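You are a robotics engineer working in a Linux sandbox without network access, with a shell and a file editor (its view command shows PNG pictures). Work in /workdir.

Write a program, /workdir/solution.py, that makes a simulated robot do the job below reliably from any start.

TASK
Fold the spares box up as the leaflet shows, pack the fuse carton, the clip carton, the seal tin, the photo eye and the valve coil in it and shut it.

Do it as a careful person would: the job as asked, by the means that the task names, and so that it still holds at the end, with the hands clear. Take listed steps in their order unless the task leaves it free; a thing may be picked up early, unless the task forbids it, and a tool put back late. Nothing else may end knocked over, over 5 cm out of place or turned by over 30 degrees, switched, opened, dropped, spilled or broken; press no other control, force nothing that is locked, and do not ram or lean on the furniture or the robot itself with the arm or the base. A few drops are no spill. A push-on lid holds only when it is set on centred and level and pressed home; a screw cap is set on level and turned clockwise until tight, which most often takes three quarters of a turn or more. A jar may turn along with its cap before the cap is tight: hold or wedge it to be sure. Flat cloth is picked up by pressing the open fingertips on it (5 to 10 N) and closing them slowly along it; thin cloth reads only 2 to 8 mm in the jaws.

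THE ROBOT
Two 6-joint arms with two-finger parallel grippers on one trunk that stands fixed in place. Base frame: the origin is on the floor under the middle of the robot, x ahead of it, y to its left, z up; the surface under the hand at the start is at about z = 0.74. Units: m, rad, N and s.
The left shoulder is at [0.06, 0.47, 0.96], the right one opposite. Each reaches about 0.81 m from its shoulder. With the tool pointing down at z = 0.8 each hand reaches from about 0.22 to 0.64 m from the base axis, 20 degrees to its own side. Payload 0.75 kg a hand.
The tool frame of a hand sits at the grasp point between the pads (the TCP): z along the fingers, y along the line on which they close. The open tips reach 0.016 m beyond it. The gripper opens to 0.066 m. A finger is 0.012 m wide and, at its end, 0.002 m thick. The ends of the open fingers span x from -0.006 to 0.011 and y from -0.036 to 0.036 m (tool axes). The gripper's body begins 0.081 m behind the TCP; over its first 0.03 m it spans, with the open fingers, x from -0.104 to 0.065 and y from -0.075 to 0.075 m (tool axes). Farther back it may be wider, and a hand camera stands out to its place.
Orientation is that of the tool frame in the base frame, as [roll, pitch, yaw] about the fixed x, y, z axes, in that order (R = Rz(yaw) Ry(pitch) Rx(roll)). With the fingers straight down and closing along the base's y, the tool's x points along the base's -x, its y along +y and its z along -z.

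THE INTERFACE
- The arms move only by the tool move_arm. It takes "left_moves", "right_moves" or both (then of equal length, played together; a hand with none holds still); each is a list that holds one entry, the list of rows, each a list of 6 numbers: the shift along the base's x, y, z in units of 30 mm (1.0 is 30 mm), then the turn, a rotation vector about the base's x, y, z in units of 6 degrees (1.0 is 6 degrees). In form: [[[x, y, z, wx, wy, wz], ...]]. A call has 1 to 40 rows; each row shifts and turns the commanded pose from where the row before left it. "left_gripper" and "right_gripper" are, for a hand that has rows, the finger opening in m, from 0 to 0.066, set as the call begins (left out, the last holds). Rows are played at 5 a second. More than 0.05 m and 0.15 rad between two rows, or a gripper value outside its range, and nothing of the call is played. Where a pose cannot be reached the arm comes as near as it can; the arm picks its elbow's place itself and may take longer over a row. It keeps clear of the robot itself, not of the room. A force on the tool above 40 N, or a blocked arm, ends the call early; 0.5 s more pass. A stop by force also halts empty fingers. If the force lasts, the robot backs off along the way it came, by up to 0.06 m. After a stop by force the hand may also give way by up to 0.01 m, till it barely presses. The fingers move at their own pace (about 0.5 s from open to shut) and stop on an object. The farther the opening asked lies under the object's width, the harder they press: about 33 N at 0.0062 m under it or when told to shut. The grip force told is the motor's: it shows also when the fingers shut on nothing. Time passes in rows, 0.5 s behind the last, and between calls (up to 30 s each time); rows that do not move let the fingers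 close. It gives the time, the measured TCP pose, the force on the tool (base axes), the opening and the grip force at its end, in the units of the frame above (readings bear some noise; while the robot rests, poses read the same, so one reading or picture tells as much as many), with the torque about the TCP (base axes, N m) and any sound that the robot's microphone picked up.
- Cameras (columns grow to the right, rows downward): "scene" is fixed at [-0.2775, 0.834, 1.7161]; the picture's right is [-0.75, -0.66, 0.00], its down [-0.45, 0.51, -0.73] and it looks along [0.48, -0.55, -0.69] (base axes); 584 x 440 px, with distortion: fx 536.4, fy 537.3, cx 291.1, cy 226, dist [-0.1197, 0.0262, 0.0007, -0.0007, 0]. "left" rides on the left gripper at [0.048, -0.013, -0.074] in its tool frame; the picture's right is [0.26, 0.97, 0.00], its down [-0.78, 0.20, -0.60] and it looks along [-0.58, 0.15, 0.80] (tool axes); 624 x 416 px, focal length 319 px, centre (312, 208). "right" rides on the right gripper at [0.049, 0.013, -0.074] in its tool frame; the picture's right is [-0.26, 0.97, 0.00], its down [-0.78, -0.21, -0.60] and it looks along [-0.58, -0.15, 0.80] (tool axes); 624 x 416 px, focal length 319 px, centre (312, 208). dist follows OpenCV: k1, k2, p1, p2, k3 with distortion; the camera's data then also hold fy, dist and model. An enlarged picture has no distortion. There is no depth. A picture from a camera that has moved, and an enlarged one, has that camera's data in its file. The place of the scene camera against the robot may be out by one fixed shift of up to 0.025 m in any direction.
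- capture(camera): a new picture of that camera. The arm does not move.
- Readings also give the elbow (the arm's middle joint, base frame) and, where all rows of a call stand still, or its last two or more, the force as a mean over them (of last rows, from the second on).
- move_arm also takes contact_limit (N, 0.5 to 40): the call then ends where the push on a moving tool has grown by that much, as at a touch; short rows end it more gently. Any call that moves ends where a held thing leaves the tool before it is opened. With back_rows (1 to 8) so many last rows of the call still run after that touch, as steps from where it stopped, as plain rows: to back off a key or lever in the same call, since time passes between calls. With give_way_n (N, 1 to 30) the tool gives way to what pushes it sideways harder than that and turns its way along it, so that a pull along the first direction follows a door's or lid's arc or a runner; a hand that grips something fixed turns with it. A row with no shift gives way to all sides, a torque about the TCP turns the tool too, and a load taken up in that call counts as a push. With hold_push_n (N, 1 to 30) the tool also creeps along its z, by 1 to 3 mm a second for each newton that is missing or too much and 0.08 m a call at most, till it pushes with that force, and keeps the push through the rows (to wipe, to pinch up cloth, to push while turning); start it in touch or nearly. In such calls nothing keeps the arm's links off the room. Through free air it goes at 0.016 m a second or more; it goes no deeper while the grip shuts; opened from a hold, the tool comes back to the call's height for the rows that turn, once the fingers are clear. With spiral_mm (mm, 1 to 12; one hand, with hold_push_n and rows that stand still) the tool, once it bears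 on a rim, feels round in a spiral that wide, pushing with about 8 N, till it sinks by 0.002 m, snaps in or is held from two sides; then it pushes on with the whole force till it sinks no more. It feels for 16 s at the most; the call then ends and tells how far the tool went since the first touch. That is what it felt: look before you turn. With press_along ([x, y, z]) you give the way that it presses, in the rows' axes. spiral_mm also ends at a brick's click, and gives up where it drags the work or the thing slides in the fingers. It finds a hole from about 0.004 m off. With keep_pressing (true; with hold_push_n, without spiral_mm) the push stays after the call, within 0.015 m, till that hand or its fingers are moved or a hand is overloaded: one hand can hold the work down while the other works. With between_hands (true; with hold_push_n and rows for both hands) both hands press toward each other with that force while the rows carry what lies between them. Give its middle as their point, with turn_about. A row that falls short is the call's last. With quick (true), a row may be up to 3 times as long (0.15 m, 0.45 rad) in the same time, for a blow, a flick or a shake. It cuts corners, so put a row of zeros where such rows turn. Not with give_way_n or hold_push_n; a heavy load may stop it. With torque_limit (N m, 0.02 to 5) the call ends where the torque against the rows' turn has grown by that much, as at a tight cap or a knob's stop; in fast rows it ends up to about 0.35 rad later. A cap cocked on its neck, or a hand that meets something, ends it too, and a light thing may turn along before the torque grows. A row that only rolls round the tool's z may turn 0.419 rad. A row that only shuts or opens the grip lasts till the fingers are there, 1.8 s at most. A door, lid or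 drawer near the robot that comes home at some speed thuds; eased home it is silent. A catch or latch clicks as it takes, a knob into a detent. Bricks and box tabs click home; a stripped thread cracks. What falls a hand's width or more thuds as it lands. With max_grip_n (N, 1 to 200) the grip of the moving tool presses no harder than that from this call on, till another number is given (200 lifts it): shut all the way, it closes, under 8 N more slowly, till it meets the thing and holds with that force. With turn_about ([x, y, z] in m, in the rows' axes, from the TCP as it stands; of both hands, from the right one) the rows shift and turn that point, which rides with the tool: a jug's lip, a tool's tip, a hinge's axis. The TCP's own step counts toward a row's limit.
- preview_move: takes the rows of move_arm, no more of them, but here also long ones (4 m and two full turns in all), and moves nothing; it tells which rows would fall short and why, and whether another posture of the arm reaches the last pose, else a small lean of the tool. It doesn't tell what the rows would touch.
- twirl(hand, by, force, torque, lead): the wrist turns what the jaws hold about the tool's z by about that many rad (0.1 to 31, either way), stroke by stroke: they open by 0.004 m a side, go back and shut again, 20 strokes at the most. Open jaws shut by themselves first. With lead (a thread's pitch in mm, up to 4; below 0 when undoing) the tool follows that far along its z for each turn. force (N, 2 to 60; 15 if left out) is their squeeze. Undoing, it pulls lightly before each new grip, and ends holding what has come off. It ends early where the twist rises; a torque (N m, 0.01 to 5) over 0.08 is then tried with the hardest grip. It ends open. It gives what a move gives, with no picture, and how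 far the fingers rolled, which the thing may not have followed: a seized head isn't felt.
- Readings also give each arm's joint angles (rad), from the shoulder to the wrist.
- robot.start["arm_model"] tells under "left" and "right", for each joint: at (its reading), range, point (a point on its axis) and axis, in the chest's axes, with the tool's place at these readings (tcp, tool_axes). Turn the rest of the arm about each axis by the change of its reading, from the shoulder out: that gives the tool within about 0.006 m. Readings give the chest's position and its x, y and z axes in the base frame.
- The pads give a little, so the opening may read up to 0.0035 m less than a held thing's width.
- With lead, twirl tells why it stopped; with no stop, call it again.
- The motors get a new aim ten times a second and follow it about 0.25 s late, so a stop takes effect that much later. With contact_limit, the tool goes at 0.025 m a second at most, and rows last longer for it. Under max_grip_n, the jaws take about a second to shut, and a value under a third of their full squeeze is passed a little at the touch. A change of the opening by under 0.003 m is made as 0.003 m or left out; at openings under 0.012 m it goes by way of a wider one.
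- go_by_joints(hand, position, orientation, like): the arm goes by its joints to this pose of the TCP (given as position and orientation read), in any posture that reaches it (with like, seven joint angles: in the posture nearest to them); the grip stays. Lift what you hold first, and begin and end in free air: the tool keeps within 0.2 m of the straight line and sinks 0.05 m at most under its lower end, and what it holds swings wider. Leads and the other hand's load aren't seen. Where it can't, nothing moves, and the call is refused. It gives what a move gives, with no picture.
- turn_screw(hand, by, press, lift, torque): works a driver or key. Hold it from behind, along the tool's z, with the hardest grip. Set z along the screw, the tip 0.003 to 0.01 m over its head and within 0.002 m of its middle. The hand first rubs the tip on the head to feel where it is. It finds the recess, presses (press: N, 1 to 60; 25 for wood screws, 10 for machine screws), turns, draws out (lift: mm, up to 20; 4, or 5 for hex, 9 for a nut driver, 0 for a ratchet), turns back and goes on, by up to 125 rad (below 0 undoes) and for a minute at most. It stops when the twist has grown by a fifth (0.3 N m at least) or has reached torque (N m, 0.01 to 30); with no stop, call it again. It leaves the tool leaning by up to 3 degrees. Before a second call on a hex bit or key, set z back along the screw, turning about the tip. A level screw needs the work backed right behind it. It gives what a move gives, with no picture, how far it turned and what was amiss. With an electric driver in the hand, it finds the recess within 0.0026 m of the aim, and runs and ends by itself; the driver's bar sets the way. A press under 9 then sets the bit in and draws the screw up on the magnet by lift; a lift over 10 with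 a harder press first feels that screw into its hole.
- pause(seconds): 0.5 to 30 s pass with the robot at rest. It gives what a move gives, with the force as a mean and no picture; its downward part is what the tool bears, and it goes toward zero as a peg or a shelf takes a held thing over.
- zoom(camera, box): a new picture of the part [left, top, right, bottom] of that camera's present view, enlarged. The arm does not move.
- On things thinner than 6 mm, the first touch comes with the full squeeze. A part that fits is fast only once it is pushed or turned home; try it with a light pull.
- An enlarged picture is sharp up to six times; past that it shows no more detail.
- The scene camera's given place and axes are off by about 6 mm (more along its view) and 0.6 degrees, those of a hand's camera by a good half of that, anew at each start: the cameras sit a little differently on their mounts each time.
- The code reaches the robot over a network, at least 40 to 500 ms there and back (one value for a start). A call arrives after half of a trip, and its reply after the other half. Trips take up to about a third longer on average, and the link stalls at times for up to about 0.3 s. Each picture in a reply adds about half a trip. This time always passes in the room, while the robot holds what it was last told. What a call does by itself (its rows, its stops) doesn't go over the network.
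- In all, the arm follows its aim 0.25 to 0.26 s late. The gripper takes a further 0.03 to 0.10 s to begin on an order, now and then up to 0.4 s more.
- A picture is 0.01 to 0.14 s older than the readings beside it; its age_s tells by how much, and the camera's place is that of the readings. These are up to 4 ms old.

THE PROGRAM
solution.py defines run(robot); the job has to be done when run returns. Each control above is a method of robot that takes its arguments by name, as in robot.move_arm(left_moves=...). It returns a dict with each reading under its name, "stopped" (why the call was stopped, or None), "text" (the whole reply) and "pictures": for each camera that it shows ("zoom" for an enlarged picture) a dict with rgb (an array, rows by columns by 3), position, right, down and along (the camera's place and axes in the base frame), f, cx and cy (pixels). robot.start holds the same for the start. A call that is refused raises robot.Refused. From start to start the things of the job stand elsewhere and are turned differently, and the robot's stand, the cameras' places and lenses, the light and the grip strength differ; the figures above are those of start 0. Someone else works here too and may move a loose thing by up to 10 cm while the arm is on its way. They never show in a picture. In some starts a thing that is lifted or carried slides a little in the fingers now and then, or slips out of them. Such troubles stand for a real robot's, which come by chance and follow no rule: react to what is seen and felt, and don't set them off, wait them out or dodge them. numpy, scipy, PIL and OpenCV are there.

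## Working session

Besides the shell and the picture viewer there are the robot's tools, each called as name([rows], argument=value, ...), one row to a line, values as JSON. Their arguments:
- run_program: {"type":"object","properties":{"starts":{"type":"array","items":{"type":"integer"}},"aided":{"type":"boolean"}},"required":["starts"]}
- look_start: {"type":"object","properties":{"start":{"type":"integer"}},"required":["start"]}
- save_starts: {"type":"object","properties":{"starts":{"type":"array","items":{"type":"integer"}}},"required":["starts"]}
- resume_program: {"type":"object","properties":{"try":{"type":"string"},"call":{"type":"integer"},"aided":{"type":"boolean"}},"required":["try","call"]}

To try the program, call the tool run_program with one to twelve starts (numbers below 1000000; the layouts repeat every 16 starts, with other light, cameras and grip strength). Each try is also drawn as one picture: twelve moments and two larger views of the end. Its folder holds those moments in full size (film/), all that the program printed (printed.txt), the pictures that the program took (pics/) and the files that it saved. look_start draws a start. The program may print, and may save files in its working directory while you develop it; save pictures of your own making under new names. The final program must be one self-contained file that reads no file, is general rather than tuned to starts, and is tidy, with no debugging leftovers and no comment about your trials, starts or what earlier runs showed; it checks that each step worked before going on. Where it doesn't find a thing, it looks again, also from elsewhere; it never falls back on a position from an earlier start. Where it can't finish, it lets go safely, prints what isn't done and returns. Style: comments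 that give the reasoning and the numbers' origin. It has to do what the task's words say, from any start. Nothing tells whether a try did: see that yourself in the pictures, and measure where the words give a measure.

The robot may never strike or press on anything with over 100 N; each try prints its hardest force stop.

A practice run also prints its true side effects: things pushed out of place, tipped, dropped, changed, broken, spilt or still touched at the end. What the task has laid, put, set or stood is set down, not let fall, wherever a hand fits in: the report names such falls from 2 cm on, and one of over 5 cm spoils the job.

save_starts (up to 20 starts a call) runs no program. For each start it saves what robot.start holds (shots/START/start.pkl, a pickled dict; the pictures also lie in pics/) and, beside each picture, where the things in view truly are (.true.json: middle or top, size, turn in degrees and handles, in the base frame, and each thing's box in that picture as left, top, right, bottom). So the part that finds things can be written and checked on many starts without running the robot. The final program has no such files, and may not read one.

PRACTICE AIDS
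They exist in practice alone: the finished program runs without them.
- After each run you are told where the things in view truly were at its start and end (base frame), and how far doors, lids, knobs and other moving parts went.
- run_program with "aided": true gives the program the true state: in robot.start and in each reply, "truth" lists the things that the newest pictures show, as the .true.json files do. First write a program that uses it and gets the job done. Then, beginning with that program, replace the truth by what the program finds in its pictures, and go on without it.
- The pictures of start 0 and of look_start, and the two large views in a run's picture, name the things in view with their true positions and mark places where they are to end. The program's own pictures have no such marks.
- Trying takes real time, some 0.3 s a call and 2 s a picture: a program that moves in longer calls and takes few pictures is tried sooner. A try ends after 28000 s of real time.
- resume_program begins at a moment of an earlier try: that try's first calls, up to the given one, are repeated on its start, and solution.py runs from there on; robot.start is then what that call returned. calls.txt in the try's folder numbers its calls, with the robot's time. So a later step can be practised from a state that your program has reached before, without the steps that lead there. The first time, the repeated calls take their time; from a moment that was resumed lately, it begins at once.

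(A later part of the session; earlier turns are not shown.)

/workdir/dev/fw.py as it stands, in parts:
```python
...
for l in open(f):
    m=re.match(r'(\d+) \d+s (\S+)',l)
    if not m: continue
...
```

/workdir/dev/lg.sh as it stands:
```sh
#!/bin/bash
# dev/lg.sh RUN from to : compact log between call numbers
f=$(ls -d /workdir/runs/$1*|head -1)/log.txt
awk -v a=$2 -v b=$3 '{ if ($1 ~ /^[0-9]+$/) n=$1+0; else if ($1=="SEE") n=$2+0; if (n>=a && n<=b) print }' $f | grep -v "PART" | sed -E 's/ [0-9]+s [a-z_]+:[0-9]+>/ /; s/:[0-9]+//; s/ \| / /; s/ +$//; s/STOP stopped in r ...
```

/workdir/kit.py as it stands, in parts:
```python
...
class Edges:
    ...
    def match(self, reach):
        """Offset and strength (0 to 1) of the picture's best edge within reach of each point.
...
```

```bash
cd /workdir; lg() { awk "/===== $2 /,/===== $(($2+1)) /" runs/075_start$1/log.txt | grep -v PART | sed -E 's/ [0-9]+s [a-z_]+:[0-9]+>/ /; s/:[0-9]+//; s/ \| / /; s/ +$//; s/STOP stopped in row/STOP/' | cut -c1-${3:-150}; }; lg 30 11 | sed -n '1,75p'
```

```text
===== 11 crease the flap
594 travel r [-4,74,101] e119.5 w0/25 F[5,5,-2] fw=90 B=(385,-66,742,0,0)
595 travel r [0,161,15] e1.2 w0/25 F[-6,-9,2] fw=101
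596 press r [2,161,3] e1.9 w0/25 F[0,0,20] B=(385,-66,741,0,0)
597 drag r [-9,156,3] e10.0 w0/25 F[9,6,10] B=(377,-70,741,1,0)
598 drag r [-9,157,5] e9.7 w0/25 F[8,4,10] B=(376,-70,741,1,0)
599 drag r [-15,158,3] e3.6 w0/25 F[4,-1,12] B=(370,-67,741,1,0)
600 bear_down r [-16,159,3] e1.4 w0/25 F[1,-2,14] B=(370,-67,742,1,0)
601 travel l [40,390,221,-25,391,228] e2.9 w66/0 F[6,-2,1]
  SEE 603 ok [366.  -63.7   1.7] err [-2.8 -0.9 -2.2] front wall 93(90) wall top 94(80) inner wall 93(100) near front ear 86(90)
604 travel l [-2,332,5,-2,275,9] e5.6 w57/0 F[-5,3,1]
605 pinch l [-1,338,7,-1,281,10] e1.9 w57/0 F[0,1,-4]
606 pinch l [0,337,9,0,280,12] e0.2 w57/0 F[4,-3,-4]
607 pinch l [-1,336,2,0,280,5] e1.5 w57/0 F[-1,0,15]
608 pinch l [0,334,2,0,279,4] e5.2 w56/0 F[-7,11,13]
609 pinch l [1,334,2,1,278,5] e4.8 w56/0 F[-3,11,31]
610 pinch l [1,332,1,1,279,4] e4.3 w54/10 F[-4,10,30]
611 pinch l [0,333,4,1,279,4] e4.4 w54/9 F[-3,8,29] flap=4
612 pinch l [0,332,8,1,278,4] e4.0 w54/10 F[-5,10,31] flap=9
613 pinch l [1,332,12,1,279,4] e4.5 w53/12 F[-7,11,29] flap=13
614 pinch l [1,331,15,1,279,4] e4.3 w53/14 F[-5,11,26] flap=18
615 pinch pause
616 pinch l [1,330,18,1,279,4] e4.1 w53/12 F[-6,11,26] flap=22
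617 pinch l [1,328,22,1,278,5] e4.1 w52/12 F[-7,12,26] flap=27
618 pinch pause
619 pinch l [1,326,25,1,278,5] e3.9 w52/13 F[-5,10,25] flap=31
620 pinch l [0,325,27,1,279,5] e4.0 w51/11 F[-4,10,27] flap=35
621 pinch pause flap=34
622 pinch l [4,324,26,4,289,9] e9.7 w40/4 F[0,6,-1] flap=31 B=(369,-68,742,1,0)
623 pinch l [2,329,18,2,271,18] e3.4 w58/0 F[5,-4,-3] flap=15 B=(369,-69,742,1,0)
624 travel l [-3,334,101,-3,277,108] e1.9 w58/0 F[5,-3,-2]
625 travel l [38,390,221,-27,392,227] e1.6 w66/0 F[1,0,-3]
  SEE 627 ok [365.7 -64.5   1.1] err [-3.1 -0.2 -2.5] front wall 93(90) wall top 94(80) inner wall 93(100) flap 16(15) near front ear 86(90)
628 travel l [0,333,3,0,274,31] e0.8 w66/0 F[-9,6,12]
629 sweep l [1,333,3,2,274,31] e4.9 w66/0 F[-12,9,17]
630 sweep l [1,333,3,2,273,31] e4.3 w66/1 F[-14,15,25]
631 sweep l [1,332,3,2,272,31] e3.8 w66/1 F[-14,19,30]
632 sweep l [1,332,3,3,273,31] e4.3 w65/0 F[-2,0,3]   STOP 1 (left hand): the force on the tool passed its limit a
633 sweep r [2,160,4] e1.3 w0/25 F[6,6,6] B=(369,-68,742,1,0)
634 sweep r [1,159,3] e2.3 w0/25 F[0,1,14] B=(369,-69,741,1,0)
  TROUBLE ('a hand met something',) ['sweep', 'go:478', 'settle:483', 'play:473']
635 relax l [2,332,4,3,272,32] e1.4 w66/0 F[0,0,-2] B=(369,-70,741,1,0)
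636 let_go l [0,344,43,1,286,73] e5.8 w66/0 F[5,-2,-2]
637 relax r [1,160,5] e1.5 w0/25 F[3,4,4] B=(369,-70,742,1,0)
638 let_go r [2,132,29] e11.3 w0/26 F[6,6,-3] B=(368,-72,742,1,0)
639 withdraw l [3,345,90,2,288,123] e3.6 w66/0 F[5,-2,-2] | r [1,57,105] e2.2 w0/25 F[5,6,-2] fw=90
640 travel l [38,389,220,-27,391,227] e0.5 w66/0 F[-5,2,-2]
  SEE 642 ok [363.8 -68.3   1.3] err [ 0.8  0.2 -0.2] front wall 93(90) wall top 94(80) inner wall 93(100) flap 17(15) near front ear 86(90)
643 travel r [-7,164,20] e9.2 w0/24 F[-5,-7,3] fw=101
644 press r [2,158,15] e2.9 w0/25 F[-5,-6,3]
645 press r [2,162,3] e2.8 w0/25 F[2,0,21] B=(368,-71,741,1,0)
646 travel l [39,388,221,-26,390,227] e1.3 w66/0 F[6,-2,0] B=(368,-71,742,1,0)
  SEE 648 ok [364.9 -66.9   1.4] err [ 1.1  0.9 -0. ] wall top 94(80) inner wall 93(100) near front ear 86(90)
649 travel l [1,331,5,2,272,33] e3.2 w66/0 F[-14,11,26] flap=0
650 sweep l [2,331,5,4,272,33] e4.2 w65/0 F[-13,12,25] B=(368,-71,741,1,0)
651 sweep l [2,330,6,3,272,34] e4.9 w65/0 F[-3,2,6] B=(368,-72,742,1,0)  STOP 1 (left hand): the force on the tool passed its limit a
652 sweep r [1,161,4] e2.7 w0/25 F[3,2,14] B=(368,-72,741,1,0)
  TROUBLE ('a hand met something',) ['sweep', 'go:478', 'settle:483', 'play:473']
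653 relax l [2,331,6,3,271,34] e0.1 w66/0 F[1,0,-1] B=(368,-72,742,1,0)
654 let_go l [2,344,44,3,286,74] e5.7 w66/0 F[4,-2,-4] flap=7
655 relax r [3,164,9] e7.2 w0/25 F[-2,-3,-1] B=(368,-71,742,1,0)
656 let_go r [11,150,52] e14.5 w0/25 F[6,7,-4]
657 withdraw l [3,345,91,1,289,124] e3.4 w66/0 F[5,-1,-2] | r [3,60,108] e3.0 w0/25 F[5,5,-1] fw=90
658 travel l [37,387,218,-28,390,225] e2.1 w66/0 F[-4,2,-2]
  SEE 660 ok [363.4 -67.4   1.2] err [-0.3  0.2 -0.2] wall top 94(80) inner wall 93(100) flap 9(7) near front ear 86(90)
661 travel r [-4,160,20] e6.5 w0/25 F[-5,-8,2] fw=101
662 press r [1,161,16] e1.3 w0/25 F[-4,-7,2]
663 press r [0,161,3] e1.2 w0/25 F[0,0,21] B=(368,-71,741,1,0)
664 travel l [37,386,221,-28,388,227] e2.9 w66/0 F[5,-3,1] B=(368,-71,742,1,0)
  SEE 666 ok [364.2 -67.6   1.2] err [ 0.5 -0.1 -0.2] wall top 94(80) inner wall 93(100) near front ear 86(90)
667 travel l [-2,335,3,0,276,31] e2.8 w66/0 F[-12,9,18]
668 sweep l [-1,336,3,1,277,31] e6.9 w65/0 F[-4,1,6]   STOP 2 (left hand): the force on the tool passed its limit a
669 sweep r [0,161,3] e0.9 w0/25 F[3,5,12] B=(368,-71,741,1,0)
  TROUBLE ('a hand met something',) ['step', 'sweep:1420', 'go:476', 'play:473']
670 relax l [1,335,4,3,276,32] e1.6 w66/0 F[1,0,-4] B=(368,-71,742,1,0)
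```

```bash
cd /workdir; cat > dev/forces.py <<'F'
"""dev/forces.py RUN [limit]: where hands felt much force without being told to press"""
import sys,re,glob,collections,numpy as np
lim=float(sys.argv[2]) if len(sys.argv)>2 else 22
C=collections.defaultdict(list)
for d in sorted(glob.glob('/workdir/runs/%s_*'%sys.argv[1])):
    step=''
    for l in open(d+'/log.txt'):
        if l.startswith('====='): step=l.split()[1]; continue
        m=re.match(r'(\d+) \d+s (\S+)',l)
        if not m: continue
        where=re.sub(r':\d+','',m.group(2))
        F=max([np.linalg.norm(eval(f)) for f in re.findall(r'F(\[[-\d,]+\])',l)] or [0])
        if 'STOP' in l: C['STOP '+where+' '+l.split('STOP')[1].split(':')[-1].strip()[:22]].append('%s:%s@%s'%(d.split('start')[1],step,m.group(1)))
        elif F>lim and not re.search('pinch|press|bear_down|drag',where): C[where].append('%s:%s@%s=%d'%(d.split('start')[1],step,m.group(1),F))
for k,v in sorted(C.items()): print(k,len(v),' '.join(v[:9]))
F
python dev/forces.py 075; grep -c TROUBLE runs/075_*/log.txt
```

```text
STOP fold_flat>pinch the held thing left th 2 16:3@238 30:2@223
STOP fold_flat>sweep the force on the tool  7 30:11@632 30:11@651 30:11@668 30:11@686 30:11@705 30:11@726 30:11@747
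STOP fold_front>pinch the force on the tool  1 25:8@379
STOP fold_front>pinch the held thing left th 5 20:8@407 22:8@375 25:8@375 29:8@405 31:8@371
STOP pack>move_part the held thing left th 1 17:15@747
STOP put_aside>move_part the force on the tool  1 24:1@186
STOP put_aside>move_part the held thing left th 1 24:1@179
STOP roll_front>roll_through the held thing left th 16 16:8@428 17:8@459 20:8@456 20:8@459 22:8@423 22:8@472 23:8@447 23:8@451 24:8@524
STOP shut_lid>lower_lid the force on the tool  6 20:19@855 22:19@871 24:18@999 24:18@1014 24:18@1031 24:18@1048
STOP shut_lid>tuck_flap the force on the tool  1 24:18@980
STOP shut_lid>tuck_flap the held thing left th 1 29:18@845
crease_wall_top>push_front 2 20:8@438=23 20:8@439=26
fold_flat>sweep 32 16:3@255=30 17:3@281=23 20:3@267=25 20:11@614=26 20:11@615=25 22:3@250=25 22:11@622=23 23:3@276=23 23:11@618=23
put_aside>move_part 1 24:1@185=28
roll_front>lock_tabs 8 17:8@488=22 22:8@438=24 22:8@439=27 22:8@460=22 22:8@461=22 23:8@480=22 24:8@542=22 24:8@557=23
shut_lid>lower_lid 7 20:19@854=30 22:19@870=29 23:18@850=22 24:18@998=25 24:18@1030=22 29:18@837=23 30:18@1011=24
sweep>travel 6 22:11@621=22 30:11@649=31 30:11@667=23 30:11@684=28 30:11@702=24 30:11@742=22
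runs/075_start16/log.txt:0
runs/075_start17/log.txt:0
runs/075_start20/log.txt:2
runs/075_start22/log.txt:2
runs/075_start23/log.txt:0
runs/075_start24/log.txt:7
runs/075_start25/log.txt:1
runs/075_start29/log.txt:0
runs/075_start30/log.txt:7
runs/075_start31/log.txt:0
```

```bash
cd /workdir; for s in 16 17 20 22 23 24 25 29 30 31; do echo -n "$s: "; grep -h "calls" runs/075_start$s/printed.txt | cut -c1-200; done; for s in 30 23; do echo "## $s"; awk "/===== 2 /,/===== 3 /" runs/075_start$s/log.txt | grep "SEE\|TROUBLE" | cut -c1-150; done; echo '## 24'; awk "/===== 9 /,/===== 10 /" runs/075_start24/log.txt | grep "SEE\|TROUBLE" | cut -c1-170
```

```text
16: real 2126 s calls 0:61 1:57 2:71 3:71 4:28 5:20 6:26 7:19 8:91 9:44 10:49 11:44 12:13 13:28 14:30 15:28 16:29 17:31 18:41 19:8 total 789
17: real 2479 s calls 0:61 1:119 2:50 3:56 4:27 5:21 6:28 7:20 8:112 9:47 10:70 11:40 12:15 13:30 14:36 15:54 16:30 17:30 18:42 19:9 total 897
20: real 2574 s calls 0:61 1:110 2:59 3:42 4:26 5:20 6:27 7:18 8:111 9:49 10:52 11:47 12:15 13:33 14:32 15:34 16:32 17:28 18:40 total 876
22: real 2358 s calls 0:61 1:95 2:59 3:40 4:29 5:18 6:27 7:19 8:139 9:44 10:54 11:46 12:30 13:31 14:30 15:28 16:30 17:32 18:38 total 892
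23: real 2190 s calls 0:61 1:78 2:99 3:43 4:28 5:19 6:27 7:18 8:113 9:45 10:50 11:46 12:15 13:59 14:30 15:34 16:30 17:34 18:41 19:8 total 878
24: real 2650 s calls 0:61 1:156 2:89 3:42 4:34 5:18 6:26 7:22 8:115 9:81 10:71 11:63 12:14 13:25 14:29 15:34 16:32 17:31 total 1057
25: real 2303 s calls 0:62 1:93 2:54 3:44 4:28 5:18 6:27 7:20 8:132 9:44 10:54 11:47 12:14 13:33 14:33 15:34 16:30 17:33 18:40 19:9 total 849
29: real 2153 s calls 0:60 1:113 2:59 3:45 4:30 5:22 6:31 7:17 8:93 9:46 10:52 11:46 12:28 13:32 14:33 15:36 16:28 17:42 18:45 19:8 total 866
30: real 2821 s calls 0:61 1:77 2:120 3:43 4:31 5:18 6:30 7:17 8:95 9:49 10:52 11:194 12:15 13:30 14:34 15:35 16:29 17:56 18:44 19:9 total 1039
31: real 2101 s calls 0:61 1:84 2:55 3:47 4:27 5:18 6:31 7:19 8:93 9:43 10:42 11:38 12:14 13:36 14:34 15:32 16:28 17:37 18:42 19:9 total 790
## 30
  SEE 154 ok [383.1 -26.3  10. ] err [  1.8 -27.3 -17.3] 
  SEE 173 ok [377.7 -33.6   6.4] err [-0.5 -3.3 -2.4] 
  SEE 183 ok [349.6 -38.6   6.7] err [ 1.3 -0.1 -0. ] 
  SEE 203 ok [347.1 -38.7   5.7] err [ 0.8 -1.1 -0.1] far side 4(4)
  SEE 230 ok [344.3 -39.2   3.3] err [1.2 0.3 0.1] far side 18(18)
  SEE 239 ok [363.1 -36.5   2.9] err [ 0.3 -0.7  0. ] 
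  SEE 248 ok [354.7 -39.2  -0.6] err [ 0.6 -0.2 -0.1] far side 82(81) far front ear -2(-1) far back ear -2(-1)
  SEE 258 ok [354.  -39.7  -0.7] err [ 0.2 -0.7  0. ] far side 88(87) far front ear -13(-12) far back ear -12(-12)
## 23
  SEE 159 ok [369.8 -40.2   2.3] err [-4.8 -0.6  0.5] 
  SEE 168 ok [357.4 -30.4   2.4] err [-0.2 -0.2  0.1] 
  SEE 188 ok [353.4 -31.    1.1] err [ 0.1 -0.9 -0. ] far side 4(4)
  SEE 210 ok [347.1 -32.5  -2. ] err [ 1.  -1.1  0.1] far side 13(13)
  SEE 219 ok [360.4 -38.5  -2.1] err [-0.4 -1.1 -0. ] 
  SEE 227 ok [360.7 -38.   -2.3] err [-0.1 -0.9  0.2] far side 86(85) far front ear -10(-9) far back ear -10(-9)
  SEE 238 ok [361.8 -37.7  -2.5] err [ 0.8 -0.6  0. ] far side 89(89) far front ear -19(-18) far back ear -17(-18)
## 24
  SEE 578 ok [388.  -60.3  -1.1] err [  2.5 -12.9   2.3] wall top 95(79) inner wall 93(100) near front ear 85(90) far front ear 87(90)
  SEE 603 ok [389.3 -61.4  -1.7] err [  3.6 -13.2   2.3] wall top 95(79) inner wall 93(100) near front ear 85(90) near wing 13(13) far front ear 87(90)
  SEE 611 ok [386.1 -64.8  -4.8] err [  1.6 -13.8   1.6] wall top 95(79) inner wall 93(100) near front ear 85(90) near wing 87(86) far front ear 87(90)
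  SEE 618 ok [362.7 -54.8  -3.1] err [ -4.5 -11.4  -2.1] wall top 95(79) inner wall 93(100) near front ear 85(90) far front ear 87(90)
  SEE 627 ok [365.8 -54.1  -3.3] err [ -3.1 -11.1  -1.6] wall top 95(79) inner wall 93(100) near front ear 85(90) far front ear 87(90)
  SEE 636 ok [368.1 -54.6  -3.2] err [ -2.3 -10.9  -1.2] wall top 95(79) inner wall 93(100) near front ear 85(90) far front ear 87(90)
  SEE 644 ok [367.7 -54.7  -3.2] err [ -2.8 -11.   -1.2] wall top 94(79) inner wall 93(100) near front ear 85(90) near wing 100(99) far front ear 87(90)
```

```bash
cd /workdir; cat > dev/st.sh <<'F'
#!/bin/bash
# dev/st.sh RUN step [width] : compact log of a step
f=$(ls -d /workdir/runs/$1*|head -1)/log.txt
awk "/===== $2 /,/===== $(($2+1)) /" $f | sed -E 's/ [0-9]+s [a-z_]+:[0-9]+>/ /; s/:[0-9]+//; s/ \| / /; s/ +$//; s/STOP stopped in row/STOP/' | cut -c1-${3:-150}
F
chmod +x dev/st.sh; dev/lg.sh 075_start24 160 205; echo; dev/lg.sh 075_start25 366 384; echo; dev/lg.sh 075_start17 738 756; grep -i "side effect\|fell\|drop\|slip" runs/075_start{24,17}/*.txt | head
```

```text
160 travel l [117,492,222,70,447,230] e3.9 w66/0 F[4,-3,1]
163 travel l [86,476,219,73,411,226] e0.9 w66/0 F[2,-1,-1]
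166 travel l [238,561,234,200,508,240] e2.7 w66/0 F[-4,0,-3]
169 travel l [277,372,78,222,335,78] e4.3 w66/0 F[-5,2,1]
172 pick_up l [282,358,41,228,321,41] e2.4 w66/0 F[-5,3,2]
173 pick_up l [284,360,39,230,323,39] e1.3 w66/0 F[7,-3,-3]
174 pick_up l [282,361,9,228,324,10] e2.1 w66/0 F[1,-1,3]
175 pick_up l [284,361,8,230,323,8] e0.9 w66/0 F[-5,2,2]
176 pick_up l [272,353,8,240,331,8] e0.8 w39/11 F[-3,2,2]
177 move_part l [271,353,48,239,331,48] e1.7 w39/12 F[0,0,-5]
178 move_part l [313,487,48,292,454,48] e0.7 w39/12 F[6,0,-3]
179 move_part l [307,480,17,296,462,17] e1.8 w22/1 F[2,-1,1]   STOP 5 (left hand): the held thing left the tool; the comman
180 move_part r [-197,-18,229,-250,-57,221] e6.6 w66/0 F[-2,-1,-3]
181 move_part l [302,470,20] e2.0 w0/12 F[2,0,-5]
182 move_part l [304,470,20] e2.3 w0/12 F[-5,1,3]
183 move_part l [304,470,17] e1.9 w0/12 F[0,0,2]
184 move_part l [302,470,18] e0.7 w0/12 F[6,0,-4]
185 move_part l [304,470,16] e8.5 w0/12 F[-7,1,28]
186 move_part l [304,469,16] e8.9 w0/0 F[1,0,5]   STOP 1 (left hand): the force on the tool passed its limit a
187 move_part r [-197,-18,229,-249,-57,221] e7.0 w66/0 F[0,-1,-1]
  TROUBLE ('a hand met something',) ['move_part', 'go:478', 'settle:483', 'play:473']
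188 relax l [304,469,17] e1.0 w0/0 F[-2,0,-1]
189 let_go l [305,468,60] e6.0 w0/0 F[5,-1,-3]
190 withdraw l [305,468,104] e2.7 w0/0 F[7,-1,-2]
191 travel l [303,471,104] e1.7 w0/0 F[5,0,-2]
192 travel l [249,551,211,211,498,218] e2.8 w66/0 F[1,0,-3]
195 travel l [239,561,235,201,508,242] e2.3 w66/0 F[1,0,-4]
198 travel l [98,353,72,42,387,81] e5.0 w66/0 F[-3,3,0]
201 pick_up l [83,344,36,29,380,45] e1.2 w66/0 F[-4,3,2]
202 pick_up l [79,345,4,26,382,13] e0.9 w66/0 F[2,-1,1]
203 pick_up l [65,357,5,39,374,9] e3.4 w31/12 F[0,0,6]
204 move_part l [67,355,49,42,372,53] e2.2 w31/12 F[0,0,-6]
205 move_part l [375,411,47,377,442,52] e2.2 w31/12 F[-5,0,0]

366 pinch r [2,-130,4,2,-187,21] e3.0 w59/13 F[-4,-9,26] wt=11 iw=12
367 pinch pause
368 pinch r [2,-130,4,2,-185,25] e3.0 w59/13 F[-3,-9,24] wt=13 iw=14
369 pinch r [2,-130,5,2,-183,30] e3.4 w58/12 F[-6,-10,27] wt=15 iw=17
370 pinch r [2,-133,4,2,-181,32] e4.2 w56/11 F[-7,-12,29] wt=14 iw=22
371 pinch pause wt=13 iw=23
372 pinch r [2,-135,5,2,-179,35] e5.2 w53/13 F[-6,-14,27] wt=10 iw=30
373 pinch r [2,-135,5,2,-177,37] e5.3 w53/12 F[-8,-14,27] wt=9 iw=35
374 pinch pause wt=2 iw=40 B=(376,-19,741,-6,0)
375 pinch r [6,-138,11,5,-174,39] e7.9 w45/0 F[2,2,-1] wt=0 iw=18 B=(377,-18,741,-5,0)  STOP 2 (right hand): the held thing left the tool; the comma
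376 pinch l [4,40,3] e4.4 w0/17 F[2,-2,7] B=(377,-17,741,-5,0)
377 pinch l [5,40,4] e4.1 w0/17 F[0,0,14]
378 pinch r [-2,-131,12,-2,-167,39] e2.6 w45/0 F[1,0,0]
379 pinch r [-2,-124,5,-1,-175,45] e21.3 w65/0 F[0,-1,4]   STOP 2 (right hand): the force on the tool passed its limit
380 pinch l [5,40,4] e4.2 w0/17 F[2,-3,6]
381 pinch l [4,41,4] e5.0 w0/18 F[1,-4,12] B=(377,-16,741,-5,0)
  TROUBLE ('a hand met something',) ['until', 'step:1692', 'pinch:1397', 'play:473']
382 relax l [3,41,4] e1.1 w0/18 F[0,0,1] B=(376,-15,741,-5,0)
383 let_go l [-3,63,34] e4.5 w0/18 F[4,-5,-4] B=(376,-15,742,-5,0)
384 relax r [-1,-123,6,-1,-173,43] e0.8 w62/0 F[2,2,-3]

738 travel r [49,-390,80,-2,-347,79] e2.0 w66/0 F[-3,-1,1]
741 pick_up r [45,-393,39,-6,-351,39] e1.7 w66/0 F[1,1,3]
742 pick_up r [42,-394,37,-9,-352,37] e2.9 w66/0 F[-1,0,2]
743 pick_up r [47,-395,40,-4,-352,40] e3.4 w66/0 F[1,0,-3]
744 pick_up r [44,-396,39,-7,-353,38] e0.8 w66/0 F[5,0,-3]
745 pick_up r [49,-390,6,-2,-347,7] e0.6 w66/0 F[-4,0,3]
746 pick_up r [42,-383,6,5,-353,6] e1.5 w47/10 F[-4,-1,2]
747 move_part r [31,-375,48,19,-365,48] e28.7 w16/0 F[-2,1,1]   STOP 6 (right hand): the held thing left the tool; the comma
748 move_part l [35,220,221,-28,207,235] e5.5 w66/0 F[0,0,-3]
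749 move_part r [26,-367,81] e5.4 w0/13 F[0,0,-4]
750 travel r [26,-369,105] e2.4 w0/13 F[5,1,-3]
751 travel r [-64,-346,219,-58,-411,213] e3.7 w66/0 F[2,-1,-3]
754 travel r [-29,-83,226,36,-83,220] e1.8 w66/0 F[-7,-6,-2]
  SEE 756 ok [373.3  -4.5   1. ] err [ 1.1 -0.4 -0.2] wall top 94(80) inner wall 94(100) near front ear 85(90) far front ear 86(90)
```

```bash
cd /workdir; dev/lg.sh 075_start16 249 259; echo; dev/lg.sh 075_start20 611 619; echo; dev/lg.sh 075_start22 619 626; echo; python dev/forces.py 075 18 | grep "sweep" ; grep -h "sweep:" runs/075_start*/log.txt | grep -v STOP | awk '{print $3}' | sort | uniq -c; grep -n "def sweep(" -A14 kit.py | cut -c1-90
```

```text
249 sweep r [-113,-54,39,-48,-54,48] e1.4 w66/0 F[5,7,-2] ns=82 nfe=0 nbe=0
250 travel r [-25,-157,228,40,-152,221] e2.3 w66/0 F[-5,-3,-2] B=(420,-33,741,0,0)
  SEE 252 ok [417.3 -35.9  -0.4] err [-0.5 -0.3 -0. ] near side 83(82) near front ear -0(-0) near back ear -1(-0) far back ear -12(-16)
253 travel r [-111,-54,42,-46,-54,51] e1.2 w66/0 F[-4,-5,2]
254 sweep r [-106,-56,42,-41,-56,51] e1.5 w66/0 F[-4,-4,1]
255 sweep r [-58,-56,25,8,-55,34] e8.3 w66/0 F[-13,-14,24] ns=148 nfe=-29 nbe=-29 B=(421,-32,741,0,0)
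256 sweep pause ns=159 nfe=-71 nbe=-71
257 sweep r [-112,-53,40,-47,-53,49] e2.0 w66/0 F[4,6,-3] ns=94 nfe=-39 nbe=-39
258 travel r [-29,-155,228,36,-154,222] e2.7 w66/0 F[-6,-4,-2]

  SEE 611 ok [372.2  66.1 178.3] err [-1.3 10.9  0.5] wall top 94(79) inner wall 94(100) flap 15(14) near front ear 85(90) far front ear 85(90)
612 travel r [0,273,30,0,332,2] e0.4 w66/0 F[-7,-5,10]
613 sweep r [2,273,30,1,333,2] e4.4 w66/0 F[-6,-5,9]
614 sweep r [2,272,30,1,332,2] e3.9 w66/0 F[-10,-12,21]
615 sweep r [2,272,30,1,332,2] e3.8 w66/0 F[-10,-13,19] B=(374,65,741,178,0)
616 sweep r [1,271,30,1,331,2] e2.3 w66/0 F[-6,-12,15] B=(374,65,742,178,0)
617 sweep r [-9,202,54,-6,262,26] e11.8 w66/0 F[-3,-6,3] flap=138 B=(374,66,742,178,0)
618 sweep pause flap=141
619 sweep r [-9,238,52,-6,298,24] e12.5 w66/0 F[0,1,2] flap=83

  SEE 620 ok [381.9 -62.5   4. ] err [  1.8 -12.7   1.1] wall top 95(79) inner wall 93(100) flap 16(16) near front ear 85(90)
621 travel l [0,332,2,1,273,30] e0.8 w66/0 F[-11,8,18]
622 sweep l [0,333,1,1,273,29] e4.6 w66/0 F[-10,10,19]
623 sweep l [0,325,3,-2,266,30] e3.4 w66/0 F[0,1,-3]
624 sweep l [-2,327,2,-2,267,30] e2.8 w66/0 F[3,-2,-3]
625 sweep l [0,329,2,0,269,30] e0.5 w66/0 F[-1,0,-3]
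626 sweep l [1,270,28,0,210,56] e1.4 w66/0 F[-3,5,4] flap=124

STOP fold_flat>sweep the force on the tool  7 30:11@632 30:11@651 30:11@668 30:11@686 30:11@705 30:11@726 30:11@747
fold_flat>sweep 36 16:3@255=30 17:3@281=23 20:3@267=25 20:11@614=26 20:11@615=25 20:11@616=20 22:3@250=25 22:11@622=23 23:3@276=23
sweep>travel 7 22:11@621=22 30:11@649=31 30:11@667=23 30:11@684=28 30:11@702=24 30:11@723=19 30:11@742=22
    155 fold_flat:1454>sweep:1420
     64 fold_flat:1454>sweep:1425
     64 fold_flat:1454>sweep:1426
     64 fold_flat:1454>sweep:1427
      6 hand
     70 sweep:1419>travel:1098
1412:def sweep(bench, arm, flat, start, end, tilt):
1413-    """Push a raised panel over to the angle end, hold it there and let it come back 
1414-    box = bench.box
1415-
1416-    def poses(angles, off=0):
1417-        return [sweep_pose(box, arm, flat, angle, tilt, off) for angle in angles]
1418-
1419-    bench.travel(arm, *poses([start], 8), OPEN)
1420-    bench.go(arm, *poses([start], 4), within=2)
1421-    arm.touch = apply(inverse(*poses([90])), box.point(flat.hinge + (flat.depth - 12)
1422-    angles = np.linspace(start, end, int((end - start) / 7) + 2)
1423-    # The crease takes 4 N at the edge, and it takes as much again to wedge the finge
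1424-    forces = [box.along(4 * UP * cosd(a) - 4 * flat.out * (sind(a) + max(0, 1 - a / 6
1425-    bench.play({arm: arm.follow(poses(angles))}, push={arm: forces})
1426-    bench.pause(HOLD)
```

```bash
cd /workdir; dev/lg.sh 075_start29 834 853 200; echo; dev/lg.sh 075_start30 1008 1020 200
```

```text
834 lower_lid l [0,38,104] e6.4 w0/26 F[1,-1,5] bw=90 lid=42 B=(378,-2,741,1,0)
835 lower_lid l [1,79,59,0,36,107] e19.8 w64/0 F[-2,1,20] fw=89 wt=94 iw=85 lid=41 B=(378,-3,741,1,0)
836 lower_lid l [0,94,29,0,47,74] e11.0 w66/2 F[-4,3,6] fw=90 lid=62
837 lower_lid l [5,91,36,5,43,74] e8.4 w62/0 F[-8,16,15] bw=91 lid=61 flap=74 nbe=92 fbe=92 B=(381,-5,741,0,0)
838 lower_lid l [5,91,36,5,43,74] e8.2 w61/0 F[-2,11,4] fbe=94
839 lower_lid l [5,90,37,5,43,75] e7.4 w61/0 F[-4,14,4] flap=75 B=(381,-6,741,0,0)
840 lower_lid l [2,80,41,3,33,80] e5.6 w61/0 F[0,6,2]
841 tuck_flap r [1,-121,109] e1.2 w0/26 F[5,4,-3] fw=96 bw=90 lid=58 flap=67 nbe=93 fbe=93 B=(374,-17,741,4,0)
842 tuck_flap r [0,-46,156,-1,-107,138] e0.8 w64/0 F[-5,-6,0] nbe=92 fbe=92 B=(374,-18,741,4,0)
843 tuck_flap r [1,-33,109,2,-94,91] e2.4 w64/0 F[0,0,3] lid=62 flap=85
844 tuck_flap l [-18,73,34,-20,25,73] e22.3 w62/1 F[0,0,3] | r [2,-34,101,2,-78,82] e2.9 w48/0 F[7,4,-2] fw=90 bw=86 lid=74 flap=99 nbe=89 fbe=89 B=(374,-17,741,4,0)
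845 tuck_flap l [1,85,35,0,37,74] e3.2 w62/0 F[2,-1,0] | r [1,-35,102,1,-65,86] e1.7 w34/1 F[1,0,1] lid=73 flap=108 B=(375,-8,741,3,0)  STOP 3 (right hand): the held thing left the tool; the comma
846 tuck_flap l [3,84,40,3,36,80] e3.8 w62/1 F[-1,1,-6] | r [5,-32,111,5,-61,94] e9.7 w34/0 F[5,3,-2] fw=96 bw=85 lid=70 flap=105 B=(377,-5,741,3,0)
847 tuck_flap l [2,83,41,2,35,76] e3.6 w59/0 F[-4,3,2] | r [3,-40,95,3,-67,76] e4.2 w34/2 F[2,1,3] fw=90 bw=86 lid=76 flap=102 B=(376,-6,741,2,0)
848 tuck_flap l [1,85,40,1,34,70] e2.3 w59/1 F[-4,6,1] | r [1,-42,80,1,-67,58] e0.9 w34/1 F[2,0,4] bw=87 lid=82 B=(374,-4,741,2,0)
849 tuck_flap l [0,82,41,0,31,70] e3.5 w59/0 F[-4,4,1] | r [-5,-36,80,-5,-95,67] e7.8 w60/1 F[-4,-4,3] wt=95 bw=88 lid=80 flap=95 nbe=90 fbe=90 B=(374,-7,741,1,0)
850 tuck_flap l [-2,84,38,-2,33,61] e2.2 w56/0 F[-5,5,2] | r [-3,-42,64,-2,-100,48] e2.9 w60/0 F[4,6,-1] bw=90 lid=86 flap=94
851 tuck_flap l [0,84,37,0,31,56] e1.4 w56/0 F[-5,5,2] | r [0,-44,56,0,-100,34] e1.2 w60/0 F[0,1,3] lid=90 flap=90
852 tuck_flap pause lid=91
853 tuck_flap l [1,111,91,1,49,115] e1.5 w66/0 F[5,-6,-3] flap=89

1008 lower_lid l [-2,90,43,-2,45,91] e2.5 w66/1 F[1,-1,4] fw=90 iw=87 lid=48
1009 lower_lid l [-1,88,36,-2,41,82] e2.3 w66/1 F[-4,3,5] lid=59
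1010 lower_lid l [1,87,39,0,39,78] e2.1 w62/0 F[-9,13,14] wt=93 iw=86 bw=91 lid=63 flap=84 nbe=93 fbe=93 B=(375,-12,741,1,0)
1011 lower_lid l [2,87,40,1,38,78] e3.0 w62/0 F[-10,15,16] lid=62 nbe=96 fbe=96
1012 lower_lid l [3,85,39,4,37,79] e3.8 w62/2 F[-5,11,16] wt=94 iw=85 nbe=97 B=(377,-14,741,1,0)
1013 lower_lid l [3,85,39,4,37,78] e2.9 w62/1 F[-2,7,12] wt=95 iw=84
1014 tuck_flap r [-2,-123,109] e2.6 w0/26 F[5,3,-3] lid=69 flap=67 nbe=94 fbe=94 B=(377,-15,741,0,0)
1015 tuck_flap r [-1,-46,157,0,-107,140] e1.7 w64/0 F[-4,-4,-1] lid=70 nbe=93 fw=101 B=(376,-15,741,0,0)
1016 tuck_flap r [-1,-31,108,-2,-92,90] e1.7 w64/0 F[-1,-2,2] fw=90 lid=71 fbe=93
1017 tuck_flap l [-4,85,32,-3,37,71] e7.4 w62/0 F[4,-4,-3] | r [2,-34,102,2,-77,83] e2.7 w48/0 F[6,4,-1] bw=90 lid=74 flap=85 nbe=90 fbe=92 B=(376,-15,741,1,0)
1018 tuck_flap l [-3,85,35,-3,37,74] e4.5 w62/0 F[5,-3,-4] | r [4,-35,103,4,-66,85] e4.3 w35/1 F[7,4,-2] bw=86 lid=76 flap=99 fbe=89 B=(376,-12,741,1,0)
1019 tuck_flap l [0,84,38,-1,34,74] e0.9 w62/1 F[-2,2,-3] | r [4,-38,94,4,-66,74] e3.7 w35/1 F[3,-1,3] lid=79 flap=105 B=(377,-12,741,1,0)
1020 tuck_flap l [1,84,39,1,33,69] e1.9 w59/0 F[-4,4,2] | r [-1,-41,82,-1,-67,59] e2.1 w35/0 F[2,-1,3] bw=87 lid=82 flap=106 B=(377,-12,741,0,0)
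```

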